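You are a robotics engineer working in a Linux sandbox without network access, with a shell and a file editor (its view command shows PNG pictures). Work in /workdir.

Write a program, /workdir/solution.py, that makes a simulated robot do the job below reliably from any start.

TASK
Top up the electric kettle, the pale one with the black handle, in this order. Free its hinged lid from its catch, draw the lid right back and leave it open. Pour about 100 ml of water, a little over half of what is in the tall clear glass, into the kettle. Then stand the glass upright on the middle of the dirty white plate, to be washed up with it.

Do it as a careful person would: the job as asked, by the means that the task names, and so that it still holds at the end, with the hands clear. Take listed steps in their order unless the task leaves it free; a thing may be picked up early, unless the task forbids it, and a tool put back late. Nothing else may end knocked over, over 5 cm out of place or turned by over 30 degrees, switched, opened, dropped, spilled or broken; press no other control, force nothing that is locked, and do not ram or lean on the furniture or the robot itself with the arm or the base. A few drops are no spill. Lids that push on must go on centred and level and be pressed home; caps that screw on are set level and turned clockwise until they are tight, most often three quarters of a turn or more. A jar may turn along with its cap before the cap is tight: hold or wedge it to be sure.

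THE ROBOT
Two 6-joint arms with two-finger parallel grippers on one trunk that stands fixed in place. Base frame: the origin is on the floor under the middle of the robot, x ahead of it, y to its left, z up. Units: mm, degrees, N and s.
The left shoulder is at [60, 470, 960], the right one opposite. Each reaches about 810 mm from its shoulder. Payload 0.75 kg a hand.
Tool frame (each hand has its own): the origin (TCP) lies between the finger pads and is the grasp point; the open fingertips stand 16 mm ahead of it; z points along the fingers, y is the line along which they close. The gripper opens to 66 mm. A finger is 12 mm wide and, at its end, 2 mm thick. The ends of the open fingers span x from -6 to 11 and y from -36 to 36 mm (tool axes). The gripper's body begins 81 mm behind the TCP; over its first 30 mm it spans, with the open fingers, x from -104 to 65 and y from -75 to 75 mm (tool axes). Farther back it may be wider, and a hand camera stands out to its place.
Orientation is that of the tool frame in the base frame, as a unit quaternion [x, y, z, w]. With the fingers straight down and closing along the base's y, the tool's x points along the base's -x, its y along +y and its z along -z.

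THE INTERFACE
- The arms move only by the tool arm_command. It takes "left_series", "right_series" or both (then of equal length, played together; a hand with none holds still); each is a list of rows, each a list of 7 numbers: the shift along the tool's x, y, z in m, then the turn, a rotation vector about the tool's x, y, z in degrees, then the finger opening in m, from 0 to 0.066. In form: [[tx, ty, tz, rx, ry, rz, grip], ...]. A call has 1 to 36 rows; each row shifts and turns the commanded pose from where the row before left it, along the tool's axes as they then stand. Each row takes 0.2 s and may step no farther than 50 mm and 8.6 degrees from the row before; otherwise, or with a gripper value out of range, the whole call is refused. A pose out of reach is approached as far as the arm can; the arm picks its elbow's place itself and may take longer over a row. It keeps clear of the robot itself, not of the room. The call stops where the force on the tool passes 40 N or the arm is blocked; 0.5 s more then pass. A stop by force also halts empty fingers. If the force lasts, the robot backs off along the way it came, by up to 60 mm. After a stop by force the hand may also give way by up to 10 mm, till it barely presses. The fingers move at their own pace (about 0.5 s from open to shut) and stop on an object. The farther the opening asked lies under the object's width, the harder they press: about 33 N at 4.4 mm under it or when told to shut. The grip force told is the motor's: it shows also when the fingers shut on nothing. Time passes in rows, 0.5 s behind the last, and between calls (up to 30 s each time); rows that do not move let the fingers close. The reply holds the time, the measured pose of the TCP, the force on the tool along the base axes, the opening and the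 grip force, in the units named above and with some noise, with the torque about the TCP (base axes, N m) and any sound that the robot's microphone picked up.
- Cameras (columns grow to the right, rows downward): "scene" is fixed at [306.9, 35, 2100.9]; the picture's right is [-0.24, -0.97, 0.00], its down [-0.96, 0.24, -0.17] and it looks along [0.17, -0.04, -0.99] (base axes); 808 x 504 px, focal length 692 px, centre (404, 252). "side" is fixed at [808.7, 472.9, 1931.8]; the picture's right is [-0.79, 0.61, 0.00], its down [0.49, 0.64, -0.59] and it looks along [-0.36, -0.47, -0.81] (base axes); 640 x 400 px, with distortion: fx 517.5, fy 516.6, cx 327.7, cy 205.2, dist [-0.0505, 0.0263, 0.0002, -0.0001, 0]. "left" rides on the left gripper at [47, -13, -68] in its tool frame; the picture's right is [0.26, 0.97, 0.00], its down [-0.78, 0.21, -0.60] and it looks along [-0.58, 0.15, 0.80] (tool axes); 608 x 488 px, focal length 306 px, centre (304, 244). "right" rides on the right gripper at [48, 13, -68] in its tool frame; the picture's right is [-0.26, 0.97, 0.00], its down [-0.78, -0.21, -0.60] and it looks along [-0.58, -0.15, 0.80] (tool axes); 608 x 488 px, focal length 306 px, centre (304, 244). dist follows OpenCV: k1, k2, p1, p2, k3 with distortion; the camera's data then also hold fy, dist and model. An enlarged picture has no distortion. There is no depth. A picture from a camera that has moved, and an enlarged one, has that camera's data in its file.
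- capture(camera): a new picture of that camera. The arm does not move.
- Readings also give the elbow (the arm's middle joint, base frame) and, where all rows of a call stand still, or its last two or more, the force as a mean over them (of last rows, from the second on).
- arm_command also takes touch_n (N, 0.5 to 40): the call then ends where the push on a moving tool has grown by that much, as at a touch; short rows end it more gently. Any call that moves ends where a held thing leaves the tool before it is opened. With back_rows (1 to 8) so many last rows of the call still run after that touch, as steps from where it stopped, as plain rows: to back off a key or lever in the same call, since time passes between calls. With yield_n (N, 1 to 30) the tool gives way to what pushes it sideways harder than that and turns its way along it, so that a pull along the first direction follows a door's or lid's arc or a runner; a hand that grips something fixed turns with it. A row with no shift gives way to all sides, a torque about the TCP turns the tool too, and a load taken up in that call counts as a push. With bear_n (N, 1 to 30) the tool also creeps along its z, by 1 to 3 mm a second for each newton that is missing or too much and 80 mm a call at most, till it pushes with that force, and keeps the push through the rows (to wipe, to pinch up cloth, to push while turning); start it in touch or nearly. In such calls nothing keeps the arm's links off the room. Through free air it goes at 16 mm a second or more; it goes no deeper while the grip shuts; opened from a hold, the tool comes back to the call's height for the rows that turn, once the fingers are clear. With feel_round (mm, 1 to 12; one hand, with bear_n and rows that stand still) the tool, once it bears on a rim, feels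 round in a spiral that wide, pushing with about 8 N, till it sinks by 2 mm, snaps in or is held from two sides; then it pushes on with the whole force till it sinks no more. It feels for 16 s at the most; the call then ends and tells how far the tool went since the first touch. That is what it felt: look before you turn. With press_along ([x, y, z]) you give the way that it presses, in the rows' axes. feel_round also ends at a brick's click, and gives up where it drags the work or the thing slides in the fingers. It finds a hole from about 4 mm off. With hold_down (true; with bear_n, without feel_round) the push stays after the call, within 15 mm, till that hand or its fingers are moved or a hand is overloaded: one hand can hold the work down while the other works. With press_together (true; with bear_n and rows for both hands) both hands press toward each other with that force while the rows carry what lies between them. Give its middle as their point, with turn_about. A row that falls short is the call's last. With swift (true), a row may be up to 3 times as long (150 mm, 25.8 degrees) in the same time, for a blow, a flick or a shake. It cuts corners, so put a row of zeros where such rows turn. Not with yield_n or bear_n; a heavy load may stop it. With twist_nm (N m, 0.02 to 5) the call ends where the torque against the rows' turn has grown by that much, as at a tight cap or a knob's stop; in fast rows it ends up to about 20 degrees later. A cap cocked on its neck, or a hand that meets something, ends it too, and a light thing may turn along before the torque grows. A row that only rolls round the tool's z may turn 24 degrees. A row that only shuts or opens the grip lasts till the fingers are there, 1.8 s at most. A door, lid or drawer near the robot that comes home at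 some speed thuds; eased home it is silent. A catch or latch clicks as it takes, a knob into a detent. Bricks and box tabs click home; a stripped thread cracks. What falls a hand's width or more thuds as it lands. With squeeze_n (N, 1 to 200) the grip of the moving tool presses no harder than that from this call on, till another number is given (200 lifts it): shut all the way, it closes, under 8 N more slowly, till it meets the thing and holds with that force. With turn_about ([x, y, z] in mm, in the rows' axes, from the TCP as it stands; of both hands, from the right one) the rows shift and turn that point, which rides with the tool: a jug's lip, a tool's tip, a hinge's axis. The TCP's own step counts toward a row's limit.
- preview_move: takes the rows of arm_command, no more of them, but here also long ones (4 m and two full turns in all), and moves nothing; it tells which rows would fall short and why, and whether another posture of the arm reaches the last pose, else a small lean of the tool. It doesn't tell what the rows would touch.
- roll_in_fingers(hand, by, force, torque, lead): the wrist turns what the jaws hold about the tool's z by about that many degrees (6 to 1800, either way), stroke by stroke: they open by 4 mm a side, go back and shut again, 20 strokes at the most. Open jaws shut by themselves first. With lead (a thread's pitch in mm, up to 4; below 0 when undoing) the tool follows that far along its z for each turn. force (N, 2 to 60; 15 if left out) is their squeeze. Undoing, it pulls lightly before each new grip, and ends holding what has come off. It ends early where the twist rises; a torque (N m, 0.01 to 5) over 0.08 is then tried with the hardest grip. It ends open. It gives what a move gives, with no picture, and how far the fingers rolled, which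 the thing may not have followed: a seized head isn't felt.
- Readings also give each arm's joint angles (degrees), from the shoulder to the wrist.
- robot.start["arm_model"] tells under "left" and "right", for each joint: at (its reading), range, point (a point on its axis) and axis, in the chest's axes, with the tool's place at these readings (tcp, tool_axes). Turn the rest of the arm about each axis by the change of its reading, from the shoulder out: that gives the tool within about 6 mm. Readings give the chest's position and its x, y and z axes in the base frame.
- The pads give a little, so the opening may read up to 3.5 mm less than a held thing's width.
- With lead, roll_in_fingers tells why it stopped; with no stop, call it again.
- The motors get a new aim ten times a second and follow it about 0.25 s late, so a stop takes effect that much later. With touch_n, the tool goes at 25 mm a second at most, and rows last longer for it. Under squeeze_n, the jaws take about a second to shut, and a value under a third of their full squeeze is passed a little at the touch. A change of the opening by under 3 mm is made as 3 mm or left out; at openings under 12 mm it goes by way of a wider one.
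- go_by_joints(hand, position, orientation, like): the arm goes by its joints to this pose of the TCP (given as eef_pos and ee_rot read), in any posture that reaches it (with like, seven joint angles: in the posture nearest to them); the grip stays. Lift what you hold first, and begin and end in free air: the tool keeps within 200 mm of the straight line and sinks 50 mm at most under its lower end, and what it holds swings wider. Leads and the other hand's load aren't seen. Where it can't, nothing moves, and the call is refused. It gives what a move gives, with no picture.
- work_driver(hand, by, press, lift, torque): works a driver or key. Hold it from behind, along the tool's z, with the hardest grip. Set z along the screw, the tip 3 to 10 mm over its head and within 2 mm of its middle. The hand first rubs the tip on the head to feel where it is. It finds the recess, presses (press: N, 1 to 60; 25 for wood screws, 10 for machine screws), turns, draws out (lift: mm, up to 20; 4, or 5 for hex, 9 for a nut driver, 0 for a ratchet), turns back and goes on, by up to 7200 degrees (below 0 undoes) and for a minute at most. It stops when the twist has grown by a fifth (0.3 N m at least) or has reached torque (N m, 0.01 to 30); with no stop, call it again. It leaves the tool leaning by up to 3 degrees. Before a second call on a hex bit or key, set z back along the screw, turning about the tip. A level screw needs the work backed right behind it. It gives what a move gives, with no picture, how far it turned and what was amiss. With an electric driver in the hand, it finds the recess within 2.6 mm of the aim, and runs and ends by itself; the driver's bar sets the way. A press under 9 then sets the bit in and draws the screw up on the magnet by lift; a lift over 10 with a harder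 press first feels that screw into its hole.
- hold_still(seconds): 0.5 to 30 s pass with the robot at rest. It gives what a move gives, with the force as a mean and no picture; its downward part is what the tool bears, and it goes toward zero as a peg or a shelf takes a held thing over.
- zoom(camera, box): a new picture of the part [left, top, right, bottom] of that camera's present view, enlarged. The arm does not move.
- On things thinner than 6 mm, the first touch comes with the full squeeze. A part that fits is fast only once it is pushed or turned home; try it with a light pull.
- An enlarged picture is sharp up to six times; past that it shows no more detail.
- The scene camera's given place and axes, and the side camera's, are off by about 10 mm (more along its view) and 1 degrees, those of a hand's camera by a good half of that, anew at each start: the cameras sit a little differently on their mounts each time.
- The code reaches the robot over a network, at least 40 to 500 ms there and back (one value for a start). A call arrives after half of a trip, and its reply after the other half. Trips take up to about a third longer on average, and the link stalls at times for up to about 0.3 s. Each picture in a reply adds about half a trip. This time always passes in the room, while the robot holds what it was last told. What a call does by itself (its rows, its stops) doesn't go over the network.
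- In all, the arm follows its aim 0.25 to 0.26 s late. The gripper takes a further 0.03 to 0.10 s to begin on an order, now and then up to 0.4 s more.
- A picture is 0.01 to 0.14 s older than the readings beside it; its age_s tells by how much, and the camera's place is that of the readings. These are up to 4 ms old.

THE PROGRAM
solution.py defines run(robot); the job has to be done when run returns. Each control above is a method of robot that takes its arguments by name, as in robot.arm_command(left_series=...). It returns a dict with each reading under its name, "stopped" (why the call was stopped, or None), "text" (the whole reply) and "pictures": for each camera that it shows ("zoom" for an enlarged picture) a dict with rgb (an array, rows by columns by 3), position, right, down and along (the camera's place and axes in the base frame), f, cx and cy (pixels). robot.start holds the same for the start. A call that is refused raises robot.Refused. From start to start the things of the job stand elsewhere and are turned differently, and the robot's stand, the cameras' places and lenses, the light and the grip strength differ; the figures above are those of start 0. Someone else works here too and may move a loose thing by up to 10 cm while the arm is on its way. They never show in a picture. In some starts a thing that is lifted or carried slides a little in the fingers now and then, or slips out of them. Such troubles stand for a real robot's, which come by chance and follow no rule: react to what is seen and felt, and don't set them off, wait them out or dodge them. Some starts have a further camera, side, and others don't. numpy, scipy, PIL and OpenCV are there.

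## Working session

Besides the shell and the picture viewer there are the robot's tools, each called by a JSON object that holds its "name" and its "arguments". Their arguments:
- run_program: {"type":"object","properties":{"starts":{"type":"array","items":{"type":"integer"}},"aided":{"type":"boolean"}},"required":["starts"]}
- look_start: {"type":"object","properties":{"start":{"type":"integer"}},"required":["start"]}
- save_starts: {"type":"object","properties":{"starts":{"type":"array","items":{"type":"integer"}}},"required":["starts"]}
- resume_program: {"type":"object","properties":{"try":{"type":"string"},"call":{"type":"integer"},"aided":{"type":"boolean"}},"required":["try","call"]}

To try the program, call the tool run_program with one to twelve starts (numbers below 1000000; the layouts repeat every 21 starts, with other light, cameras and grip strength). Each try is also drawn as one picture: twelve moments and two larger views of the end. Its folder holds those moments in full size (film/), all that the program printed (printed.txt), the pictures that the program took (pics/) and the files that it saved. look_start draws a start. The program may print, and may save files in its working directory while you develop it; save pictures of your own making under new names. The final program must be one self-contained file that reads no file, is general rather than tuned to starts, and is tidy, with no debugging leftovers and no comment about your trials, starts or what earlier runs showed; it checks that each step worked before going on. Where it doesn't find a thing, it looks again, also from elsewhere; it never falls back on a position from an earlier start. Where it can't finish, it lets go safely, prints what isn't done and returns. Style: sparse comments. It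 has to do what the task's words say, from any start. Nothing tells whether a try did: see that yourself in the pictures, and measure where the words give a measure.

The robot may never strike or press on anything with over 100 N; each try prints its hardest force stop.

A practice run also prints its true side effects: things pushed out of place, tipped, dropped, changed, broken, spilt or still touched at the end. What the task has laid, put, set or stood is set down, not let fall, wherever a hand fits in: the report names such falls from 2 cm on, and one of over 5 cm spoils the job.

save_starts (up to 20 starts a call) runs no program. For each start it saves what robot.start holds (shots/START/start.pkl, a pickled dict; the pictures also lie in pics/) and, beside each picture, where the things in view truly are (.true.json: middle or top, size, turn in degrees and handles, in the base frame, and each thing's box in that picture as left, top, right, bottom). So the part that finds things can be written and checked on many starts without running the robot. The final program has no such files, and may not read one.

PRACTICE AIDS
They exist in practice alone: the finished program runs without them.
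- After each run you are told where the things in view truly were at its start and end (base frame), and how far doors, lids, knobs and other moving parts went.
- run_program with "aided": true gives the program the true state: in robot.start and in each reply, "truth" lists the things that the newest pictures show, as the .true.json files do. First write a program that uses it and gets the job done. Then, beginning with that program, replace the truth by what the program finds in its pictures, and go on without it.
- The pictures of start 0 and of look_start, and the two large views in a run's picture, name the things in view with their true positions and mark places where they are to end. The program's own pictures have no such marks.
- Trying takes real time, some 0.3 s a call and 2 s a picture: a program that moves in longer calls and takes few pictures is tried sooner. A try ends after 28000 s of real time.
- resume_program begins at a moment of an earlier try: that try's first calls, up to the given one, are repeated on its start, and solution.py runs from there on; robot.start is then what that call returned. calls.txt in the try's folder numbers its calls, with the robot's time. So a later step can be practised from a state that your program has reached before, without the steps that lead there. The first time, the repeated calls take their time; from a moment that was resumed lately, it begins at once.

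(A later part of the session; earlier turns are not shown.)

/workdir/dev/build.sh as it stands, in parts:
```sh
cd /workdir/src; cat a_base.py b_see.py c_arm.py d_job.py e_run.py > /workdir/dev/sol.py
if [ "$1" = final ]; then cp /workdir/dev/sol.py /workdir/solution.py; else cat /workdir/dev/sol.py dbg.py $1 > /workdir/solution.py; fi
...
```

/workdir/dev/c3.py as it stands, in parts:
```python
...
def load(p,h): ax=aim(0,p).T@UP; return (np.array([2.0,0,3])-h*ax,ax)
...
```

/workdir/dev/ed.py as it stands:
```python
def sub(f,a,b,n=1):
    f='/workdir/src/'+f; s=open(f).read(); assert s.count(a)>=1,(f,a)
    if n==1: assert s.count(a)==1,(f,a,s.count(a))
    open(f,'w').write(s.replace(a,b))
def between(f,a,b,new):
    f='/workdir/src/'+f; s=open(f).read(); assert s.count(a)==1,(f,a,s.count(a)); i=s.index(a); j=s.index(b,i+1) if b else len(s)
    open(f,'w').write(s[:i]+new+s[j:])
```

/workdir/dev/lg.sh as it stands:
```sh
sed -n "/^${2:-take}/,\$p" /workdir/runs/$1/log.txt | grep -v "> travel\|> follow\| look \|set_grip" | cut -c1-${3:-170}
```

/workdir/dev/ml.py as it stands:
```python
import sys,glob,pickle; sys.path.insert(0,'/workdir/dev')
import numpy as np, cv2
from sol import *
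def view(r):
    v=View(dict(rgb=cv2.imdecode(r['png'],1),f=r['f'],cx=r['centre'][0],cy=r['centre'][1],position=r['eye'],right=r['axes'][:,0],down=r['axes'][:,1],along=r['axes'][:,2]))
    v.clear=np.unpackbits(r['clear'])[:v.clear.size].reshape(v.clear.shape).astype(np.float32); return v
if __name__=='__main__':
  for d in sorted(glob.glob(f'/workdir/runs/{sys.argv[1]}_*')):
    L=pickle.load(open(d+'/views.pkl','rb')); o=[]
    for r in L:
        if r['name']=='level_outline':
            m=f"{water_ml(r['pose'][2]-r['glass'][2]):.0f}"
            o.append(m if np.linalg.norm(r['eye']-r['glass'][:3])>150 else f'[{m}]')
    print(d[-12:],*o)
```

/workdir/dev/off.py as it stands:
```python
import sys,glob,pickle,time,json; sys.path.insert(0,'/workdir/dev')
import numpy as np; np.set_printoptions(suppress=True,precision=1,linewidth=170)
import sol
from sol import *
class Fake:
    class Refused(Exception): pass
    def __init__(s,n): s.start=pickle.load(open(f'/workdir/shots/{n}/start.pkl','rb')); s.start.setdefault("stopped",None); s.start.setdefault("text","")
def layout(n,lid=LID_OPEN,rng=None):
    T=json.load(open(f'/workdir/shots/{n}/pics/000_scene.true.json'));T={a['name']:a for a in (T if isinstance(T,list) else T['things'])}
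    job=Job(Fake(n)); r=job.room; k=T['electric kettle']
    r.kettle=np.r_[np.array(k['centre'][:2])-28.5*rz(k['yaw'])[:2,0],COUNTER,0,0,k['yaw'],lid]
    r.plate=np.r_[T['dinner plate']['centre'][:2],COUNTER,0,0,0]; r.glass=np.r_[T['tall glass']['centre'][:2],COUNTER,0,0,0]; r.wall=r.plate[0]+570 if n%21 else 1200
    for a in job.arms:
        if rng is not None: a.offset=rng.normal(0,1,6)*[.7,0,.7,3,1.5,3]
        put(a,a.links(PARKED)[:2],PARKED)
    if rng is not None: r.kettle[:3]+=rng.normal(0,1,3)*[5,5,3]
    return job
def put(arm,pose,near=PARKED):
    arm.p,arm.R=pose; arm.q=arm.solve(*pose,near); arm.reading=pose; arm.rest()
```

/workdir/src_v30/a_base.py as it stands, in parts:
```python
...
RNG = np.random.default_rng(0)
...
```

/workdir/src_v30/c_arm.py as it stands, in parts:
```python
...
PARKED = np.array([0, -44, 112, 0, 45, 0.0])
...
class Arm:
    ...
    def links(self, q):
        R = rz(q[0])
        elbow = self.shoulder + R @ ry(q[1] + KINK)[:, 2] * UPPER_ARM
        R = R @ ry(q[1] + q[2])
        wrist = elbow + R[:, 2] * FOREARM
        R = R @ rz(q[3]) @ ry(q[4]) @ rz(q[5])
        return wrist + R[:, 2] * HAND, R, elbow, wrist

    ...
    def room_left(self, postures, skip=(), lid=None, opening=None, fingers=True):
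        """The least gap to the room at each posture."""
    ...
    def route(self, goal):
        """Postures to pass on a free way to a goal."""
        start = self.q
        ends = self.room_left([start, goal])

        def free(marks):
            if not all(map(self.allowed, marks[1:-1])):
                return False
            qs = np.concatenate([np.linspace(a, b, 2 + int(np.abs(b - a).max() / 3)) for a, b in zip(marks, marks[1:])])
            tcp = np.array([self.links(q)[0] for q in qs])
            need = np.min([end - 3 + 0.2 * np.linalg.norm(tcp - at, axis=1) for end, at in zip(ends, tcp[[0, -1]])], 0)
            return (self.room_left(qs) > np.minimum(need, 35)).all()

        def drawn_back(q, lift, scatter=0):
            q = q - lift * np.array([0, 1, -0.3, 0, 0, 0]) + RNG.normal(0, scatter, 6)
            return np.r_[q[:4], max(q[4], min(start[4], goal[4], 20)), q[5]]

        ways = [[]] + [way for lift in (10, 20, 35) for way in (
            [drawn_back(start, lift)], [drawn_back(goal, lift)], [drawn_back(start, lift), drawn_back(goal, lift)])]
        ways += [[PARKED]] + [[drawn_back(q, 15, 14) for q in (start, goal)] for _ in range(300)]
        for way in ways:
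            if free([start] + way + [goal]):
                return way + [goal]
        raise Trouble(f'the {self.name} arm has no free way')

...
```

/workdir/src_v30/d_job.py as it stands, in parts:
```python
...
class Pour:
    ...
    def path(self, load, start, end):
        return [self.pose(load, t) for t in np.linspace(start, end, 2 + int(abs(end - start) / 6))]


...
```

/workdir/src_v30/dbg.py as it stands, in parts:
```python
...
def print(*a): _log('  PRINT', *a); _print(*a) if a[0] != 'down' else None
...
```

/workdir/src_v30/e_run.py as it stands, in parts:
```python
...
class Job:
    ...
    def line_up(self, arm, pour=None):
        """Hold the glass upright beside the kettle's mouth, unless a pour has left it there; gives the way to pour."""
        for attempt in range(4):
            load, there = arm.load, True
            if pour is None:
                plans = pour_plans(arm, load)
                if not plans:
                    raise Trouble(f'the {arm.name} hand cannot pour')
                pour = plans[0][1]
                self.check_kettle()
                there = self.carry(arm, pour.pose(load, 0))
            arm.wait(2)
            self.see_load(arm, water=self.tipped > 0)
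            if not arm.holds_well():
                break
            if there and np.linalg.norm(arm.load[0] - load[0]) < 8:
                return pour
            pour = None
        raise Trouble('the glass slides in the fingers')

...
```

```bash
cd /workdir; sh dev/lg.sh 030_start1019 top_up 180 | grep -v "level\|settle" | head -90
```

```text
top_up
take left
pick_up left
see_glass left
  #29 glass_outline [615.6   2.4 910.7   0.    0.    0. ] sharp 0.27 
grasp left 0 [585.7  54.4 910.7]
  #32 glass_outline [611.5   6.  908.5   0.    0.    0. ] sharp 0.21 
  #34 glass_outline [614.    3.  910.1   0.    0.    0. ] sharp 0.22 
  #36 glass_outline [614.2   3.  909.8   0.    0.    0. ] sharp 0.17 
  #38 held_outline [617.7   1.3 912.4   0.1  -0.7   0. ] sharp 0.18 
  -> see_load [(([1.9, 0.5, 5.7]), ([-55.4,  -0.9, -14.5]), 61.0)]
  #40 held_outline [587.6  53.2 951.4   0.9  -0.7  -0. ] sharp 0.16 
  -> see_load [(([2.3, 0.2, 6.1]), ([-55.3,  -1.4, -14.9]), 61.0)]
  -> water_seen (None, np.float64(175.3), 0.0)
line_up left
  likeness 0.99
carry left
  STOPPED stopped in row 15 (left hand): the held thing left the tool; the commanded pose is now the measured one
  TROUBLE in follow the glass has left the fingers
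  TROUBLE in carry the glass has left the fingers
  TROUBLE in line_up the glass has left the fingers
  TROUBLE in top_up the glass has left the fingers
let_go
  -> regain ('left', ([-38.4,   8.6,  90.1,   1.9,   6. ,  -3.3]), ([-0.4,  0.5, -1.5]))
  likeness 0.99
top_up
take left
pick_up left
see_glass left
  #42 glass_outline [546.3  78.7 911.2   0.    0.    0. ] sharp 0.25 
grasp left 18 [546.3  78.7 911.2]
  #45 glass_outline [544.   78.4 910.8   0.    0.    0. ] sharp 0.24 
  #47 glass_outline [544.6  78.2 910.2   0.    0.    0. ] sharp 0.23 
  #49 glass_outline [545.4  78.  910.3   0.    0.    0. ] sharp 0.20 
  #51 held_outline [546.9  77.2 911.1  -0.1  -0.7   0. ] sharp 0.17 
  -> see_load [(([ 2.5, -0.2,  4.3]), ([-55.4,  -0.4, -14.6]), 61.6)]
  #53 held_outline [546.3  77.4 953.6   0.5  -0.3  -0. ] sharp 0.17 
  -> see_load [(([ 2.5, -0.2,  4.4]), ([-55.4,  -0.5, -14.7]), 61.6)]
line_up left
  likeness 0.99
carry left
  #55 held_outline [ 409.1  185.6 1114.9    0.6    2.5    0. ] sharp 0.15 
  -> see_load [(([2.9, 0. , 0.6]), ([-55.8,   0.8, -13.1]), 60.5)]
  #57 held_outline [ 362.6  332.8 1159.6   -0.3    3.     0. ] sharp 0.12 
  -> see_load [(([-0.6,  1.8,  1.5]), ([-55.9,   1.1, -12.6]), 60.5)]
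  #59 held_outline [ 386.3  452.7 1122.5    0.5    0.7   -0. ] sharp 0.14 
  -> see_load [(([ 8.4,  1. , -0.6]), ([-55.4,  -0.3, -14.5]), 60.5)]
  #61 held_outline [ 553.6  448.  1009.     1.7    2.5    0. ] sharp 0.16 
  -> see_load [(([ 5.2,  1.4, -2. ]), ([-56. ,  -0.1, -12.3]), 60.5)]
  #63 held_outline [ 554.5  448.3 1010.6    1.8    2.6    0. ] sharp 0.16 
  -> see_load [(([ 4.7,  1.3, -2.1]), ([-56. ,  -0. , -12.2]), 60.5)]
  likeness 0.99
carry left
  #65 held_outline [ 596.8  433.9 1006.7   -0.4   -2.2   -0. ] sharp 0.16 
  -> see_load [(([ 7.8,  0.7, -0.4]), ([-55.4,  -0.3, -14.5]), 60.5)]
  #67 held_outline [ 599.3  431.2 1007.9   -1.4   -2.7   -0. ] sharp 0.17 
  -> see_load [(([ 6.7, -0. ,  1.8]), ([-55.2,   0.1, -15.5]), 60.5)]
  likeness 0.99
carry left
  #69 held_outline [ 555.5  447.2 1009.6    2.9    3.3    0. ] sharp 0.16 
  -> see_load [(([ 4.9,  1.5, -2.5]), ([-56. ,  -0.1, -12. ]), 60.5)]
  #71 held_outline [ 554.9  446.8 1009.6    2.9    3.    -0. ] sharp 0.16 
  -> see_load [(([ 5.1,  1.6, -2.4]), ([-56. ,  -0.2, -12.1]), 60.5)]
  likeness 0.99
carry left
  #73 held_outline [ 596.3  433.9 1007.4   -0.8   -2.2   -0. ] sharp 0.17 
  -> see_load [(([ 7.8,  0.7, -0.3]), ([-55.4,  -0.3, -14.8]), 60.5)]
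  #75 held_outline [ 598.7  431.2 1009.    -1.6   -2.6   -0. ] sharp 0.17 
  -> see_load [(([ 6.5, -0.1,  1.8]), ([-55.2,   0.2, -15.5]), 60.5)]
  TROUBLE in line_up the glass slides in the fingers
  TROUBLE in top_up the glass slides in the fingers
let_go
set_down left [528.7  60.  910. ]
carry left
  #77 held_outline [ 437.1  441.9 1042.2   -0.8   -1.    -0. ] sharp 0.13 
  -> see_load [(([9. , 0.3, 3.5]), ([-54.8,   1. , -16.9]), 60.5)]
  #79 held_outline [ 346.5  396.  1057.3   -1.3   -0.2   -0. ] sharp 0.14 
  -> see_load [(([6.5, 0.8, 2.9]), ([-54.8,   1.5, -16.5]), 60.5)]
  #81 held_outline [ 438.9  226.7 1001.    -1.8   -2.6    0.1] sharp 0.20 
  -> see_load [(([13.9, -0. ,  4. ]), ([-54.1,   0.4, -18.9]), 60.5)]
  #83 held_outline [530.3  59.9 954.2  -1.7  -2.5   0. ] sharp 0.16 
  -> see_load [(([12.4, -0.2,  3.6]), ([-54.1,   0.1, -18.7]), 60.5)]
  likeness 0.99
top_up
take left
pick_up left
see_glass left
  #85 glass_outline [528.3  61.8 910.4   0.    0.    0. ] sharp 0.24 
grasp left 0 [528.3  61.8 910.4]
  #88 glass_outline [525.   64.7 909.3   0.    0.    0. ] sharp 0.18 
```

```bash
cd /workdir; sh dev/lg.sh 030_start1019 top_up 180 | grep -v "level" | sed -n '92,135p'; cat > dev/t10.py <<'E'
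from off import *
for n,kettle,glass,q in ((8,[403.5,175.5,913,0,0,13,82],[354,-39,910],[-75.3,2.1,129.5,126.5,36.6,-141.4]),(10,[366,104,913,0,0,-175,82],[330,-140,910],[-84.9,19.9,104.,105.7,44.,-125.4])):
    job=layout(n); r=job.room; L=job.left; r.kettle=np.array(kettle,float); r.glass=np.r_[glass,0,0,0]; L.q=np.array(q); L.opening=66
    print(L.links(L.q)[0], L.room_left([L.q]))
    for k in range(4):
        t=time.time()
        try: print(L.route(PARKED), time.time()-t)
        except Trouble as e: print(e, time.time()-t)
    for d in ([0,1,-.3],[0,1,0],[0,1,.3],[0,1,.6],[0,.5,1]):
        print(d,L.room_left([L.q-l*np.r_[d,0,0,0] for l in (5,10,15,20,30,40,50)]))
E
cd dev; python3 t10.py
```

```text
grasp left 0 [528.3  61.8 910.4]
  #88 glass_outline [525.   64.7 909.3   0.    0.    0. ] sharp 0.18 
  #90 glass_outline [525.7  63.9 908.1   0.    0.    0. ] sharp 0.16 
  #92 glass_outline [527.5  62.3 908.7   0.    0.    0. ] sharp 0.15 
  -> settle ('left', ([-41.1,  20.5, 109.2,  -0.2, -25.5,   0.2]), ([0. , 0.5, 1. ]), ([ 0.1, -0.2, -0.1]), 'lead', ([-1.7, 13.3, -8.5]))
  #94 held_outline [527.2  61.6 914.1   0.7   0.7   0. ] sharp 0.16 
  -> see_load [(([-2.7, -0. ,  4.8]), ([-55.8,  -0. , -13. ]), 60.1)]
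  #96 held_outline [530.1  58.3 913.2   1.4   0.4  -0. ] sharp 0.19 
  -> see_load [(([49.9,  0.9, 22.3]), ([-55.9,  -0.8, -12.6]), 61.4)]
see_glass left
  #98 glass_outline [524.1  62.3 910.9   0.    0.    0. ] sharp 0.24 
grasp left 0 [524.1  62.3 910.9]
  #101 glass_outline [521.3  64.8 909.1   0.    0.    0. ] sharp 0.18 
  #103 glass_outline [522.4  63.9 907.3   0.    0.    0. ] sharp 0.16 
  #105 glass_outline [524.1  62.5 908.    0.    0.    0. ] sharp 0.15 
  -> settle ('left', ([-41.2,  20.1, 110.2,   0.5, -26.2,  -0.4]), ([-1.1,  1.3,  0.3]), ([-0.1, -0.1, -0.1]), 'lead', ([ 0.9, 13.3, -8.7]))
  #107 held_outline [525.3  63.  912.8   0.6   0.3   0. ] sharp 0.16 
  -> see_load [(([-2.7, -0.1,  5.3]), ([-55.7,  -0.2, -13.4]), 60.1)]
  #109 held_outline [527.5  61.5 912.9   1.    0.5   0. ] sharp 0.19 
  -> see_load [(([50.5,  0.5, 21.6]), ([-55.9,  -0.3, -12.5]), 61.6)]
see_glass left
  #111 glass_outline [523.3  64.  911.    0.    0.    0. ] sharp 0.24 
grasp left 0 [523.3  64.  911. ]
  #114 glass_outline [522.3  64.4 911.    0.    0.    0. ] sharp 0.18 
  #116 glass_outline [521.5  65.4 909.1   0.    0.    0. ] sharp 0.17 
  #118 glass_outline [523.1  63.7 910.2   0.    0.    0. ] sharp 0.17 
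  -> settle ('left', ([-41.3,  19.7, 110.4,   0.4, -26.2,  -0.4]), ([-1.1,  0.1,  0.1]), ([-0.2,  0.1, -0. ]), 'lead', ([ 0.6, 14. , -8.7]))
  #120 held_outline [523.5  64.  912.2   0.5   0.2   0. ] sharp 0.17 
  -> see_load [(([ 0.4, -0. ,  5.1]), ([-55.7,  -0. , -13.6]), 60.1)]
  #122 held_outline [522.9  64.3 954.5   0.6   1.1   0. ] sharp 0.17 
  -> see_load [(([ 0.8, -0.1,  5.2]), ([-55.7,   0.1, -13.5]), 60.1)]
line_up left
  likeness 0.99
carry left
  #124 held_outline [ 430.4  215.7 1044.5    1.4    2.3    0. ] sharp 0.15 
  -> see_load [(([-3.3,  0.1,  5.2]), ([-56.1,   0.4, -11.9]), 60.1)]
  #126 held_outline [ 368.9  356.8 1139.6    0.3    0.3   -0. ] sharp 0.15 
  -> see_load [(([-1. , -0. ,  4.8]), ([-55.7,   0.1, -13.4]), 60.1)]
  #128 held_outline [ 480.2  395.9 1086.9    1.2    1.4    0. ] sharp 0.15 
  -> see_load [(([-3.3,  0.4,  4.9]), ([-56. ,   0.6, -12. ]), 60.1)]
  #130 held_outline [ 592.8  439.4 1013.9    1.9    1.    -0. ] sharp 0.19 
  -> see_load [(([-2.7, -0.1,  4.8]), ([-56. ,   0.1, -12.3]), 60.1)]
  #132 held_outline [ 593.6  440.  1014.6    1.9    0.8   -0. ] sharp 0.19 
  -> see_load [(([-2.8, -0.2,  4.7]), ([-56. ,   0.1, -12.3]), 60.1)]
[ 270.1   47.1 1004.8] [47.9]
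[array([ -79.5,  -17.7,   98.9,  114.5,   33.9, -120.2]), array([  2.3, -39.4, 111. ,  -3.5,  20. ,   6.5]), array([  0., -44., 112.,   0.,  45.,   0.])] 0.28708982467651367
[array([ -66.9,  -11.5,  113.3,  144.9,   36.9, -159.5]), array([ -4.5, -47.8, 120.2,  16.7,  20. ,  16. ]), array([  0., -44., 112.,   0.,  45.,   0.])] 1.5241482257843018
[array([ -72.2,   -8.6,  100.5,  126.7,   39.1, -154.6]), array([ -3.4, -47.8, 105.8, -25.1,  23.2,  -2.3]), array([  0., -44., 112.,   0.,  45.,   0.])] 0.4199693202972412
[array([ -81.4,  -13.3,  110.5,  148.1,   57.2, -130.3]), array([-11.4, -34. , 122.7,  10. ,  66.3,   5.1]), array([  0., -44., 112.,   0.,  45.,   0.])] 0.9333617687225342
[0, 1, -0.3] [ 57.8  49.   46.8  48.8   2.2 -40.3 -77.3]
[0, 1, 0] [ 55.8  50.1  53.7  48.8   2.2 -40.3 -77.3]
[0, 1, 0.3] [ 55.1  57.2  60.4  48.8   2.2 -40.3 -77.3]
[0, 1, 0.6] [ 54.5  59.4  73.2  48.8   2.2 -40.3 -77.3]
[0, 0.5, 1] [55.1 58.  76.  98.1 73.2 48.8 25.1]
[ 241.9  -63.8 1005.3] [32.2]
[array([-106.4,   -5.9,   80.2,   91.4,   65.4, -147.8]), array([  4.9, -38.5, 117.7,   2.4,  50.6,   5.1]), array([  0., -44., 112.,   0.,  45.,   0.])] 0.3707411289215088
[array([ -97.9,  -13. ,   94.3,  113.1,   55.5, -101.1]), array([  9.8, -38.3, 117.9, -23.4,  33.3, -15.8]), array([  0., -44., 112.,   0.,  45.,   0.])] 0.328747034072876
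[array([ -96.9,    4.7,   86.1,  123.6,   30.1, -126.1]), array([-14.2, -39.2, 104.2,  15.7,  65.2,  18.7]), array([  0., -44., 112.,   0.,  45.,   0.])] 0.07581567764282227
the left arm has no free way 1.591198444366455
[0, 1, -0.3] [ 23.3  14.3  17.7  27.9  31.2  35.3 -11.9]
[0, 1, 0] [ 27.1  23.4  39.7  47.2  53.6  35.3 -11.9]
[0, 1, 0.3] [ 31.   36.2  55.5  55.8  85.6  35.3 -11.9]
[0, 1, 0.6] [ 35.   50.8  57.6  69.6  85.6  35.3 -11.9]
[0, 0.5, 1] [ 43.6  58.2  75.8  79.  124.8 137.5 111.4]
```

```bash
cd /workdir; python3 - <<'E'
import sys; sys.path.insert(0,'/workdir/dev')
from ed import *
between('c_arm.py','''        def drawn_back(q, lift, scatter=0):''','''        for way in ways:
            if free([start]''','''        def raised(q, shoulder, elbow, scatter=0):
            q = q - [0, shoulder, elbow, 0, 0, 0] + RNG.normal(0, scatter, 6)
            return np.r_[q[:4], max(q[4], min(start[4], goal[4], 20)), q[5]]

        ways = [[]]
        for lift in ((10, -3), (20, -6), (35, -10), (8, 16), (15, 30), (22, 44)):
            a, b = raised(start, *lift), raised(goal, *lift)
            ways += [[a], [b], [a, b]]
        ways += [[PARKED]] + [[raised(q, 15, RNG.choice([-5, 25]), 14) for q in (start, goal)] for _ in range(400)]
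''')
sub('e_run.py',"if there and np.linalg.norm(arm.load[0] - load[0]) < 8:","if there and np.linalg.norm(arm.load[0] - load[0]) < 9 + 4 * attempt:")
E
sh dev/build.sh; cd dev; python3 t10.py | grep -v "^\[0, "; cat mc2.py | head -60
```

```text
[ 270.1   47.1 1004.8] [47.9]
[array([ -75.3,  -12.9,   99.5,  126.5,   36.6, -141.4]), array([  0., -44., 112.,   0.,  45.,   0.])] 0.10889387130737305
[array([ -75.3,  -12.9,   99.5,  126.5,   36.6, -141.4]), array([  0., -44., 112.,   0.,  45.,   0.])] 0.10066556930541992
[array([ -75.3,  -12.9,   99.5,  126.5,   36.6, -141.4]), array([  0., -44., 112.,   0.,  45.,   0.])] 0.09661984443664551
[array([ -75.3,  -12.9,   99.5,  126.5,   36.6, -141.4]), array([  0., -44., 112.,   0.,  45.,   0.])] 0.09829354286193848
[ 241.9  -63.8 1005.3] [32.2]
[array([ -84.9,    4.9,   74. ,  105.7,   44. , -125.4]), array([  0., -44., 112.,   0.,  45.,   0.])] 0.08779382705688477
[array([ -84.9,    4.9,   74. ,  105.7,   44. , -125.4]), array([  0., -44., 112.,   0.,  45.,   0.])] 0.09020543098449707
[array([ -84.9,    4.9,   74. ,  105.7,   44. , -125.4]), array([  0., -44., 112.,   0.,  45.,   0.])] 0.09399104118347168
[array([ -84.9,    4.9,   74. ,  105.7,   44. , -125.4]), array([  0., -44., 112.,   0.,  45.,   0.])] 0.09689521789550781
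from off import *
import collections
for n in map(int,sys.argv[1:]):
    job=layout(n,0); kettle=job.room.kettle; kettle[:3]+=[8,2,6]; print(n,kettle)
    for arm in job.arms[:1]:
        straight = bearing(kettle[:3] - arm.shoulder) - kettle[5]; print('straight rel',(straight+180)%360-180)
        for pitch in (25,35,45,55):
          for slip in (0,20,40,60):
            o=[]
            for swerve in range(-72,73,8):
                path=sum(knob_path(straight+swerve,pitch,slip),[]); P=placed(kettle,path); qs=arm.trace(P)
                if qs is None:
                    near=arm.usual(*P[0]); why='?'
                    for i,(p,R) in enumerate(P):
                        q=arm.solve(p,R,near)
                        bad=np.flatnonzero((q<JOINT_MIN)|(q>JOINT_MAX))
                        if len(bad): why=f'q{bad[0]+1}'; break
                        if not arm.allowed(q): why='sh'; break
                        if i and np.abs(q-near).max()>32: why='wh'; break
                        near=q
                    o.append(why); continue
                lids=np.array([r[3] for r in path]); gap=arm.room_left(qs,lid=lids,fingers=False).min(); touch=min(arm.room_left(qs,lid=lids,opening=o_).min() for o_ in (24,50))
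                o.append('OK' if gap>6 and touch>-.5 else f'g{gap:.0f}' if gap<=6 else f't{touch:.0f}')
            print(pitch,f'{slip:3}',*[f'{x:4}' for x in o])
```

{"name": "run_program", "arguments": {"starts": [1024,1025,1026,1027,1028,1029,1030,1031,1032,1033,1034,1035]}}

```text
start 1024: the program ran to its end; ended at 653 s after 284 calls; force stops 0; side effects: none; picture: runs/031_start1024/film.png
truly, at the start (base frame, mm): kettle lid middle [369.0, 92.0, 1109.0], turned to -0.0 degrees (shut 0.0, open 82.0); tall glass middle [532.0, -69.0, 985.0], turned -117.0 degrees; electric kettle middle [361.0, 65.0, 1008.0], turned -105.0 degrees; plate top [430.0, -320.0, 916.0], turned -90.0 degrees; dinner plate middle [430.0, -320.0, 922.0], turned -90.0 degrees; dish brush middle [560.0, -505.0, 930.0], turned -82.0 degrees; dial middle [570.0, 620.0, 958.0], turned to 0.0 degrees (shut 0.0, open 355.0); kitchen timer middle [570.0, 620.0, 927.0], turned -65.0 degrees; fork middle [625.0, -505.0, 921.0], turned -87.0 degrees; cutlery drawer middle [489.0, -418.0, 774.0], slid to 0.0 (shut 0.0, open 420.0)
truly, at the end (base frame, mm): kettle lid middle [357.0, 43.0, 1166.0], turned to 81.8 degrees (shut 0.0, open 82.0); tall glass middle [427.0, -319.0, 991.0], turned -138.0 degrees; electric kettle middle [362.0, 64.0, 1008.0], turned -105.0 degrees; plate top [430.0, -320.0, 916.0], turned -90.0 degrees; dinner plate middle [430.0, -320.0, 922.0], turned -90.0 degrees; dish brush middle [560.0, -505.0, 930.0], turned -82.0 degrees; dial middle [570.0, 620.0, 958.0], turned to 0.0 degrees (shut 0.0, open 355.0); kitchen timer middle [570.0, 620.0, 927.0], turned -65.0 degrees; fork middle [625.0, -505.0, 921.0], turned -87.0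 degrees
truly, parts that move: kettle lid turns from 0 (shut) to 82 (open) degrees: -0 at the start, -0 to 82 on the way, 81.8 at the end; dial turns from 0 (shut) to 355 (open) degrees: 0 at the start, 0 to 0 on the way, 0 at the end; cutlery drawer slides from 0 (shut) to 420 (open) mm: 0 at the start, 0 to 0 on the way, 0 at the end; kettle switch turns from 0 (shut) to 14 (open) degrees: -0 at the start, -0 to -0 on the way, 0 at the end
swing_lid:l! swing_lid:l grasp:r set_down:r grasp:l 176ml tip:l 86ml(t78.0 m72) tip:l 60ml(t79.0 m62) set_down:l grasp:r! grasp:r! grasp:r set_down:r

start 1025: the program ran to its end; ended at 580 s after 245 calls; force stops 0; side effects: none; picture: runs/031_start1025/film.png
truly, at the start (base frame, mm): kettle lid middle [530.0, 213.0, 1109.0], turned to -0.0 degrees (shut 0.0, open 82.0); tall glass middle [604.0, -50.0, 985.0], turned 76.0 degrees; electric kettle middle [547.0, 191.0, 1008.0], turned -50.0 degrees; plate top [530.0, -270.0, 916.0], turned -90.0 degrees; dinner plate middle [530.0, -270.0, 922.0], turned -90.0 degrees; dish brush middle [660.0, -455.0, 930.0], turned -82.0 degrees
truly, at the end (base frame, mm): kettle lid middle [564.0, 172.0, 1166.0], turned to 82.0 degrees (shut 0.0, open 82.0); tall glass middle [531.0, -272.0, 991.0], turned 62.0 degrees; electric kettle middle [550.0, 189.0, 1008.0], turned -50.0 degrees; plate top [530.0, -270.0, 916.0], turned -90.0 degrees; dinner plate middle [530.0, -270.0, 922.0], turned -90.0 degrees; dish brush middle [660.0, -455.0, 930.0], turned -82.0 degrees
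truly, parts that move: kettle lid turns from 0 (shut) to 82 (open) degrees: -0 at the start, -0 to 82 on the way, 82 at the end; kettle switch turns from 0 (shut) to 14 (open) degrees: -0 at the start, -0 to -0 on the way, 0 at the end
swing_lid:l grasp:r set_down:r grasp:l! grasp:l 177ml tip:l 68ml(t78.3 m69) set_down:l grasp:r set_down:r

start 1026: the program ran to its end; ended at 344 s after 151 calls; force stops 0; side effects: none; picture: runs/031_start1026/film.png
truly, at the start (base frame, mm): kettle lid middle [475.0, 115.0, 1109.0], turned to -0.0 degrees (shut 0.0, open 82.0); tall glass middle [441.0, -75.0, 985.0], turned -99.0 degrees; electric kettle middle [476.0, 143.0, 1008.0], turned 88.0 degrees; plate top [430.0, -320.0, 916.0], turned -90.0 degrees; dinner plate middle [430.0, -320.0, 922.0], turned -90.0 degrees; dish brush middle [560.0, -505.0, 930.0], turned -82.0 degrees; dial middle [570.0, 620.0, 958.0], turned to 0.0 degrees (shut 0.0, open 355.0); kitchen timer middle [570.0, 620.0, 927.0], turned -65.0 degrees; fork middle [625.0, -505.0, 921.0], turned -87.0 degrees; cutlery drawer middle [489.0, -418.0, 774.0], slid to 0.0 (shut 0.0, open 420.0)
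truly, at the end (base frame, mm): kettle lid middle [472.0, 167.0, 1166.0], turned to 81.9 degrees (shut 0.0, open 82.0); tall glass middle [430.0, -319.0, 991.0], turned -153.0 degrees; electric kettle middle [472.0, 146.0, 1008.0], turned 89.0 degrees; plate top [430.0, -320.0, 916.0], turned -90.0 degrees; dinner plate middle [430.0, -320.0, 922.0], turned -90.0 degrees; dish brush middle [560.0, -505.0, 930.0], turned -82.0 degrees; dial middle [570.0, 620.0, 958.0], turned to 0.0 degrees (shut 0.0, open 355.0); kitchen timer middle [570.0, 620.0, 927.0], turned -65.0 degrees; fork middle [625.0, -505.0, 921.0], turned -87.0 degrees
truly, parts that move: kettle lid turns from 0 (shut) to 82 (open) degrees: -0 at the start, -0 to 82 on the way, 81.9 at the end; dial turns from 0 (shut) to 355 (open) degrees: 0 at the start, 0 to 0 on the way, 0 at the end; cutlery drawer slides from 0 (shut) to 420 (open) mm: 0 at the start, 0 to 0 on the way, 0 at the end; kettle switch turns from 0 (shut) to 14 (open) degrees: -0 at the start, -0 to -0 on the way, 0 at the end
swing_lid:l grasp:r 177ml tip:r 79ml(t78.0 m71) set_down:r

start 1027: the program ran to its end; ended at 333 s after 151 calls; force stops 0; side effects: none; picture: runs/031_start1027/film.png
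truly, at the start (base frame, mm): kettle lid middle [459.0, -8.0, 1109.0], turned to -0.0 degrees (shut 0.0, open 82.0); tall glass middle [390.0, -185.0, 985.0], turned -13.0 degrees; electric kettle middle [450.0, 18.0, 1008.0], turned 111.0 degrees; plate top [430.0, -370.0, 916.0], turned -90.0 degrees; dinner plate middle [430.0, -370.0, 922.0], turned -90.0 degrees; dial middle [570.0, 570.0, 958.0], turned to 0.0 degrees (shut 0.0, open 355.0); dish brush middle [560.0, -555.0, 930.0], turned -82.0 degrees; kitchen timer middle [570.0, 570.0, 927.0], turned -65.0 degrees; fork middle [625.0, -555.0, 921.0], turned -87.0 degrees; cutlery drawer middle [489.0, -468.0, 774.0], slid to 0.0 (shut 0.0, open 420.0)
truly, at the end (base frame, mm): kettle lid middle [442.0, 41.0, 1166.0], turned to 81.9 degrees (shut 0.0, open 82.0); tall glass middle [430.0, -373.0, 991.0], turned -86.0 degrees; electric kettle middle [450.0, 20.0, 1008.0], turned 110.0 degrees; plate top [430.0, -370.0, 916.0], turned -90.0 degrees; dinner plate middle [430.0, -370.0, 922.0], turned -90.0 degrees; dial middle [570.0, 570.0, 958.0], turned to 0.0 degrees (shut 0.0, open 355.0); kitchen timer middle [570.0, 570.0, 927.0], turned -65.0 degrees; dish brush middle [560.0, -555.0, 930.0], turned -82.0 degrees
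truly, parts that move: kettle lid turns from 0 (shut) to 82 (open) degrees: -0 at the start, -0 to 82 on the way, 81.9 at the end; dial turns from 0 (shut) to 355 (open) degrees: 0 at the start, 0 to 0 on the way, 0 at the end; cutlery drawer slides from 0 (shut) to 420 (open) mm: 0 at the start, 0 to 0 on the way, 0 at the end; kettle switch turns from 0 (shut) to 14 (open) degrees: -0 at the start, -0 to -0 on the way, 0 at the end
swing_lid:r grasp:r 177ml tip:r 72ml(t78.0 m71) set_down:r

start 1028: the program ran to its end; ended at 307 s after 147 calls; force stops 0; side effects: none; picture: runs/031_start1028/film.png
truly, at the start (base frame, mm): kettle lid middle [382.0, 110.0, 1109.0], turned to -0.0 degrees (shut 0.0, open 82.0); tall glass middle [481.0, -110.0, 985.0], turned -89.0 degrees; electric kettle middle [410.0, 109.0, 1008.0], turned 1.0 degrees; plate top [430.0, -370.0, 916.0], turned -90.0 degrees; dinner plate middle [430.0, -370.0, 922.0], turned -90.0 degrees; dial middle [570.0, 570.0, 958.0], turned to 0.0 degrees (shut 0.0, open 355.0); dish brush middle [560.0, -555.0, 930.0], turned -82.0 degrees; kitchen timer middle [570.0, 570.0, 927.0], turned -65.0 degrees; fork middle [625.0, -555.0, 921.0], turned -87.0 degrees; cutlery drawer middle [489.0, -468.0, 774.0], slid to 0.0 (shut 0.0, open 420.0)
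truly, at the end (base frame, mm): kettle lid middle [435.0, 109.0, 1166.0], turned to 81.8 degrees (shut 0.0, open 82.0); tall glass middle [426.0, -372.0, 991.0], turned -135.0 degrees; electric kettle middle [413.0, 109.0, 1008.0], turned 0.0 degrees; plate top [429.0, -370.0, 916.0], turned -90.0 degrees; dinner plate middle [429.0, -370.0, 922.0], turned -90.0 degrees; dial middle [570.0, 570.0, 958.0], turned to 0.0 degrees (shut 0.0, open 355.0); dish brush middle [560.0, -555.0, 930.0], turned -82.0 degrees; kitchen timer middle [570.0, 570.0, 927.0], turned -65.0 degrees; fork middle [625.0, -555.0, 921.0], turned -87.0 degrees
truly, parts that move: kettle lid turns from 0 (shut) to 82 (open) degrees: -0 at the start, -0 to 82 on the way, 81.8 at the end; dial turns from 0 (shut) to 355 (open) degrees: 0 at the start, 0 to 0 on the way, 0 at the end; cutlery drawer slides from 0 (shut) to 420 (open) mm: 0 at the start, 0 to 0 on the way, 0 at the end; kettle switch turns from 0 (shut) to 14 (open) degrees: -0 at the start, -0 to -0 on the way, 0 at the end
swing_lid:l grasp:r 178ml tip:r 69ml(t78.0 m71) set_down:r

start 1029: the program ran to its end; ended at 498 s after 234 calls; force stops 0; side effects: none; picture: runs/031_start1029/film.png
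truly, at the start (base frame, mm): kettle lid middle [582.0, 210.0, 1109.0], turned to -0.0 degrees (shut 0.0, open 82.0); tall glass middle [626.0, -21.0, 985.0], turned -46.0 degrees; electric kettle middle [588.0, 182.0, 1008.0], turned -76.0 degrees; plate top [558.0, -247.0, 916.0], turned -84.0 degrees; dinner plate middle [558.0, -247.0, 922.0], turned -84.0 degrees
truly, at the end (base frame, mm): kettle lid middle [597.0, 159.0, 1166.0], turned to 81.9 degrees (shut 0.0, open 82.0); tall glass middle [558.0, -247.0, 991.0], turned -61.0 degrees; electric kettle middle [590.0, 179.0, 1008.0], turned -74.0 degrees; plate top [558.0, -247.0, 916.0], turned -84.0 degrees; dinner plate middle [558.0, -247.0, 922.0], turned -84.0 degrees
truly, parts that move: kettle lid turns from 0 (shut) to 82 (open) degrees: -0 at the start, -0 to 82 on the way, 81.9 at the end; kettle switch turns from 0 (shut) to 14 (open) degrees: -0 at the start, -0 to -0 on the way, 0 at the end; cutlery drawer slides from 0 (shut) to 420 (open) mm: 0 at the start, 0 to 0 on the way, 0 at the end; dial turns from 0 (shut) to 355 (open) degrees: 0 at the start, 0 to 0 on the way, 0 at the end
swing_lid:l grasp:r set_down:r grasp:l 177ml tip:l 79ml(t77.9 m72) set_down:l grasp:r set_down:r

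start 1030: the program ran to its end; ended at 597 s after 307 calls; force stops 0; side effects: none; picture: runs/031_start1030/film.png
truly, at the start (base frame, mm): kettle lid middle [589.0, 206.0, 1109.0], turned to -0.0 degrees (shut 0.0, open 82.0); tall glass middle [591.0, -119.0, 985.0], turned 101.0 degrees; electric kettle middle [580.0, 179.0, 1008.0], turned -106.0 degrees; plate top [530.0, -370.0, 916.0], turned -90.0 degrees; dinner plate middle [530.0, -370.0, 922.0], turned -90.0 degrees; kettle switch middle [481.0, 182.0, 932.0], turned to -0.0 degrees (shut 0.0, open 14.0); dial middle [670.0, 570.0, 958.0], turned to 0.0 degrees (shut 0.0, open 355.0); dish brush middle [660.0, -555.0, 930.0], turned -82.0 degrees; kitchen timer middle [670.0, 570.0, 927.0], turned -65.0 degrees
truly, at the end (base frame, mm): kettle lid middle [573.0, 159.0, 1166.0], turned to 82.0 degrees (shut 0.0, open 82.0); tall glass middle [531.0, -372.0, 991.0], turned 116.0 degrees; electric kettle middle [578.0, 180.0, 1008.0], turned -106.0 degrees; plate top [530.0, -370.0, 916.0], turned -90.0 degrees; dinner plate middle [530.0, -370.0, 922.0], turned -90.0 degrees; dial middle [670.0, 570.0, 958.0], turned to 0.0 degrees (shut 0.0, open 355.0)
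truly, parts that move: kettle lid turns from 0 (shut) to 82 (open) degrees: -0 at the start, -0 to 82 on the way, 82 at the end; kettle switch turns from 0 (shut) to 14 (open) degrees: -0 at the start, -0 to -0 on the way, 0 at the end; dial turns from 0 (shut) to 355 (open) degrees: 0 at the start, 0 to 0 on the way, 0 at the end
swing_lid:l grasp:r set_down:r grasp:l 178ml TROUBLE the glass has left the fingers grasp:l TROUBLE the glass has left the fingers grasp:l! grasp:l tip:l 62ml(t78.2 m70) set_down:l grasp:r set_down:r

start 1031: the program ran to its end; ended at 560 s after 212 calls; force stops 0; side effects: none; picture: runs/031_start1031/film.png
truly, at the start (base frame, mm): kettle lid middle [524.0, 277.0, 1109.0], turned to -0.0 degrees (shut 0.0, open 82.0); tall glass middle [577.0, -19.0, 985.0], turned 53.0 degrees; electric kettle middle [501.0, 260.0, 1008.0], turned -141.0 degrees; plate top [530.0, -270.0, 916.0], turned -90.0 degrees; kettle switch middle [422.0, 321.0, 932.0], turned to -0.0 degrees (shut 0.0, open 14.0); dinner plate middle [530.0, -270.0, 922.0], turned -90.0 degrees; dish brush middle [660.0, -455.0, 930.0], turned -82.0 degrees
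truly, at the end (base frame, mm): kettle lid middle [480.0, 248.0, 1166.0], turned to 81.8 degrees (shut 0.0, open 82.0); tall glass middle [529.0, -272.0, 991.0], turned -1.0 degrees; electric kettle middle [497.0, 262.0, 1008.0], turned -143.0 degrees; plate top [530.0, -270.0, 916.0], turned -90.0 degrees; kettle switch middle [419.0, 324.0, 932.0], turned to 0.0 degrees (shut 0.0, open 14.0); dinner plate middle [530.0, -270.0, 922.0], turned -90.0 degrees; dish brush middle [660.0, -455.0, 930.0], turned -82.0 degrees
truly, parts that move: kettle lid turns from 0 (shut) to 82 (open) degrees: -0 at the start, -0 to 82 on the way, 81.8 at the end; kettle switch turns from 0 (shut) to 14 (open) degrees: -0 at the start, -0 to -0 on the way, 0 at the end; dial turns from 0 (shut) to 355 (open) degrees: 0 at the start, 0 to 0 on the way, 0 at the end
swing_lid:l grasp:l 177ml tip:l 69ml(t78.1 m70) set_down:l grasp:r set_down:r

start 1032: the program ran to its end; ended at 415 s after 192 calls; force stops 0; side effects: none; picture: runs/031_start1032/film.png
truly, at the start (base frame, mm): kettle lid middle [585.0, 238.0, 1109.0], turned to -0.0 degrees (shut 0.0, open 82.0); tall glass middle [559.0, 33.0, 985.0], turned 123.0 degrees; electric kettle middle [609.0, 223.0, 1008.0], turned -30.0 degrees; plate top [580.0, -220.0, 916.0], turned -90.0 degrees; dinner plate middle [580.0, -220.0, 922.0], turned -90.0 degrees
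truly, at the end (base frame, mm): kettle lid middle [630.0, 211.0, 1166.0], turned to 81.8 degrees (shut 0.0, open 82.0); tall glass middle [579.0, -223.0, 991.0], turned 80.0 degrees; electric kettle middle [612.0, 222.0, 1008.0], turned -31.0 degrees; plate top [580.0, -220.0, 916.0], turned -90.0 degrees
truly, parts that move: kettle lid turns from 0 (shut) to 82 (open) degrees: -0 at the start, -0 to 82 on the way, 81.8 at the end; kettle switch turns from 0 (shut) to 14 (open) degrees: -0 at the start, -0 to -0 on the way, 0 at the end
swing_lid:l grasp:l 177ml tip:l 75ml(t78.0 m71) set_down:l grasp:r set_down:r

start 1033: the program ran to its end; ended at 420 s after 178 calls; force stops 0; side effects: none; picture: runs/031_start1033/film.png
truly, at the start (base frame, mm): kettle lid middle [411.0, 102.0, 1109.0], turned to -0.0 degrees (shut 0.0, open 82.0); tall glass middle [438.0, -144.0, 985.0], turned 158.0 degrees; electric kettle middle [428.0, 79.0, 1008.0], turned -53.0 degrees; plate top [430.0, -370.0, 916.0], turned -90.0 degrees; dinner plate middle [430.0, -370.0, 922.0], turned -90.0 degrees; dial middle [570.0, 570.0, 958.0], turned to 0.0 degrees (shut 0.0, open 355.0); dish brush middle [560.0, -555.0, 930.0], turned -82.0 degrees; kitchen timer middle [570.0, 570.0, 927.0], turned -65.0 degrees; fork middle [625.0, -555.0, 921.0], turned -87.0 degrees; cutlery drawer middle [489.0, -468.0, 774.0], slid to 0.0 (shut 0.0, open 420.0)
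truly, at the end (base frame, mm): kettle lid middle [444.0, 58.0, 1166.0], turned to 81.9 degrees (shut 0.0, open 82.0); tall glass middle [429.0, -371.0, 991.0], turned 119.0 degrees; electric kettle middle [430.0, 76.0, 1008.0], turned -53.0 degrees; plate top [430.0, -370.0, 916.0], turned -90.0 degrees; dinner plate middle [430.0, -370.0, 922.0], turned -90.0 degrees; dial middle [570.0, 570.0, 958.0], turned to 0.0 degrees (shut 0.0, open 355.0); dish brush middle [560.0, -555.0, 930.0], turned -82.0 degrees; kitchen timer middle [570.0, 570.0, 927.0], turned -65.0 degrees; fork middle [625.0, -555.0, 921.0], turned -87.0 degrees
truly, parts that move: kettle lid turns from 0 (shut) to 82 (open) degrees: -0 at the start, -0 to 81.9 on the way, 81.9 at the end; dial turns from 0 (shut) to 355 (open) degrees: 0 at the start, 0 to 0 on the way, 0 at the end; cutlery drawer slides from 0 (shut) to 420 (open) mm: 0 at the start, 0 to 0 on the way, 0 at the end; kettle switch turns from 0 (shut) to 14 (open) degrees: -0 at the start, -0 to -0 on the way, 0 at the end
swing_lid:l grasp:l 176ml tip:l 74ml(t78.2 m69) set_down:l grasp:r set_down:r

start 1034: the program ran to its end; ended at 421 s after 183 calls; force stops 0; side effects: none; picture: runs/031_start1034/film.png
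truly, at the start (base frame, mm): kettle lid middle [505.0, 238.0, 1109.0], turned to -0.0 degrees (shut 0.0, open 82.0); tall glass middle [623.0, -15.0, 985.0], turned -67.0 degrees; electric kettle middle [533.0, 241.0, 1008.0], turned 8.0 degrees; plate top [530.0, -270.0, 916.0], turned -90.0 degrees; dinner plate middle [530.0, -270.0, 922.0], turned -90.0 degrees; dish brush middle [660.0, -455.0, 930.0], turned -82.0 degrees
truly, at the end (base frame, mm): kettle lid middle [557.0, 245.0, 1166.0], turned to 81.9 degrees (shut 0.0, open 82.0); tall glass middle [529.0, -273.0, 991.0], turned -119.0 degrees; electric kettle middle [536.0, 242.0, 1008.0], turned 7.0 degrees; plate top [530.0, -270.0, 916.0], turned -90.0 degrees; dinner plate middle [530.0, -270.0, 922.0], turned -90.0 degrees; dish brush middle [660.0, -455.0, 930.0], turned -82.0 degrees
truly, parts that move: kettle lid turns from 0 (shut) to 82 (open) degrees: -0 at the start, -0 to 82 on the way, 81.9 at the end; kettle switch turns from 0 (shut) to 14 (open) degrees: -0 at the start, -0 to -0 on the way, 0 at the end; cutlery drawer slides from 0 (shut) to 420 (open) mm: 0 at the start, 0 to 0 on the way, 0 at the end
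swing_lid:l grasp:l 175ml tip:l 74ml(t78.4 m67) set_down:l grasp:r set_down:r

start 1035: the program ran to its end; ended at 416 s after 179 calls; force stops 0; side effects: none; picture: runs/031_start1035/film.png
truly, at the start (base frame, mm): kettle lid middle [569.0, 190.0, 1109.0], turned to -0.0 degrees (shut 0.0, open 82.0); tall glass middle [557.0, -41.0, 985.0], turned 82.0 degrees; electric kettle middle [563.0, 218.0, 1008.0], turned 102.0 degrees; plate top [530.0, -270.0, 916.0], turned -90.0 degrees; dinner plate middle [530.0, -270.0, 922.0], turned -90.0 degrees; dish brush middle [660.0, -455.0, 930.0], turned -82.0 degrees
truly, at the end (base frame, mm): kettle lid middle [557.0, 240.0, 1166.0], turned to 81.8 degrees (shut 0.0, open 82.0); tall glass middle [530.0, -273.0, 991.0], turned 35.0 degrees; electric kettle middle [562.0, 219.0, 1008.0], turned 102.0 degrees; plate top [530.0, -270.0, 916.0], turned -90.0 degrees; dinner plate middle [530.0, -270.0, 922.0], turned -90.0 degrees; dish brush middle [660.0, -455.0, 930.0], turned -82.0 degrees
truly, parts that move: kettle lid turns from 0 (shut) to 82 (open) degrees: -0 at the start, -0 to 82 on the way, 81.8 at the end; cutlery drawer slides from 0 (shut) to 420 (open) mm: 0 at the start, 0 to 0 on the way, 0 at the end; kettle switch turns from 0 (shut) to 14 (open) degrees: -0 at the start, -0 to -0 on the way, 0 at the end; dial turns from 0 (shut) to 355 (open) degrees: 0 at the start, 0 to 0 on the way, 0 at the end
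swing_lid:l grasp:l 176ml tip:l 74ml(t78.3 m69) set_down:l grasp:r set_down:r
```

```bash
cd /workdir; python3 dev/ml.py 031; sh dev/lg.sh 031_start1030 top_up 150 | grep -v "level\|settle\|TROUBLE in [fct]" | sed -n '18,75p'; for r in 031_start1030 030_start1019 029_start1003; do python3 - <<E
import pickle,numpy as np
np.set_printoptions(suppress=True,precision=1,linewidth=200)
R=pickle.load(open('/workdir/runs/$r/rec.pkl','rb'))
for i in range(1,len(R)):
    if R[i-1]['load'] and R[i-1]['arm']==R[i]['arm'] and R[i]['n']>8 and (not R[i]['load'] or '$r'=='029_start1003' and np.allclose(R[i]['sent'][0],R[i]['p'],atol=9) and i<130): print('$r',i,R[i-1]['p'],'->',R[i]['p'],R[i]['n'])
E
done
```

```text
31_start1024 173 177 43 [86] [59] 74 74 75 74
31_start1025 175 178 177 176 [68] 76 74
31_start1026 177 176 [79] 79
31_start1027 177 177 [72] 81
31_start1028 177 178 [69] 71
31_start1029 175 176 177 178 [79] 81 79
31_start1030 180 177 178 178 178 265 [62] 81 79
31_start1031 178 177 [69] 80 78
31_start1032 177 180 [75] 79 76
31_start1033 176 175 [74] 80 78
31_start1034 176 175 [74] 80 78
31_start1035 177 175 [74] 79 78
pick_up left
see_glass left
  #46 glass_outline [493.1 -37.9 911.9   0.    0.    0. ] sharp 0.27 
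grasp left 0 [493.1 -37.9 911.9]
  #49 glass_outline [495.1 -38.6 912.2   0.    0.    0. ] sharp 0.19 
  #51 glass_outline [494.1 -37.5 911.8   0.    0.    0. ] sharp 0.26 
  #53 glass_outline [495.  -38.5 912.3   0.    0.    0. ] sharp 0.21 
  #55 held_outline [495.5 -38.  914.1   0.8   0.2  -0. ] sharp 0.15 
  -> see_load [(([ 2.6, -0.3,  4.3]), ([-55.7,  -0.3, -13.3]), 60.8)]
  #57 held_outline [496.2 -37.1 954.8   1.3   0.9   0. ] sharp 0.13 
  -> see_load [(([ 2.6, -0.4,  4.4]), ([-55.7,  -0.3, -13.4]), 60.8)]
  -> water_seen (None, np.float64(177.8), 0.0)
line_up left
  likeness 1.0
carry left
  STOPPED stopped in row 9 (left hand): the held thing left the tool; the commanded pose is now the measured one
  TROUBLE in line_up the glass has left the fingers
let_go
  -> regain ('left', ([-49.7,  14.4,  95.3,  -2.8,  -7. ,   2.7]), ([-0.2, -0. , -0.6]))
  likeness 1.0
top_up
take left
pick_up left
see_glass left
  #59 glass_outline [479.3 -26.9 912.9   0.    0.    0. ] sharp 0.27 
grasp left 0 [479.3 -26.9 912.9]
  #62 glass_outline [481.5 -28.  911.8   0.    0.    0. ] sharp 0.21 
  #64 glass_outline [481.9 -28.  911.6   0.    0.    0. ] sharp 0.23 
  #66 glass_outline [483.  -29.4 912.3   0.    0.    0. ] sharp 0.19 
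  #68 held_outline [483.4 -28.3 913.    0.8  -0.3   0. ] sharp 0.11 
  -> see_load [(([2.9, 0.1, 3.2]), ([-55.7,  -0.6, -13.5]), 60.3)]
  #70 held_outline [482.1 -27.9 955.5   1.3   0.8   0. ] sharp 0.13 
  -> see_load [(([1.8, 0.2, 2.9]), ([-55.8,  -0.3, -13.2]), 60.3)]
line_up left
  likeness 1.0
carry left
  STOPPED stopped in row 6 (left hand): the held thing left the tool; the commanded pose is now the measured one
  TROUBLE in line_up the glass has left the fingers
let_go
  -> regain ('left', ([-49.9,   9.7,  94. ,  -4.8,  -1. ,   4.5]), ([-0.6,  0.5, -0.6]))
  likeness 1.0
top_up
take left
pick_up left
see_glass left
  #72 glass_outline [478.5 -25.8 909.9   0.    0.    0. ] sharp 0.24 
grasp left 0 [478.5 -25.8 909.9]
  #75 glass_outline [477.5 -23.8 911.7   0.    0.    0. ] sharp 0.21 
  #77 glass_outline [478.1 -23.9 911.9   0.    0.    0. ] sharp 0.23 
  #79 glass_outline [478.  -25.1 912.2   0.    0.    0. ] sharp 0.20 
  #81 held_outline [477.2 -25.  913.7   1.    0.4  -0. ] sharp 0.13 
  -> see_load [(([2.6, 0.1, 3.8]), ([-55.8,  -0.5, -13.1]), 60.3)]
  #83 held_outline [480.6 -28.6 912.4   0.9  -0.1  -0. ] sharp 0.19 
  -> see_load [(([55.3,  0.7, 21.8]), ([-55.8,  -0.7, -13.1]), 62.1)]
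see_glass left
  #85 glass_outline [475.2 -26.9 911.5   0.    0.    0. ] sharp 0.25 
grasp left 0 [475.2 -26.9 911.5]
  #88 glass_outline [477.1 -26.1 912.4   0.    0.    0. ] sharp 0.22 
031_start1030 88 [ 495.2  -35.7 1026.4] -> [ 455.1    5.6 1079.8] 29
031_start1030 109 [ 481.4  -27.7 1025.9] -> [ 444.7   14.3 1119.8] 12
030_start1019 62 [ 582.5   55.3 1023.2] -> [ 525.9  101.6 1141.3] 22
029_start1003 90 [ 578.4   72.3 1030. ] -> [ 501.9  194.4 1086.8] 12
029_start1003 126 [ 494.5  180.4 1206.1] -> [ 456.   187.6 1331.5] 10
029_start1003 128 [ 456.   187.5 1331.6] -> [ 335.7   -2.  1332. ] 13
```

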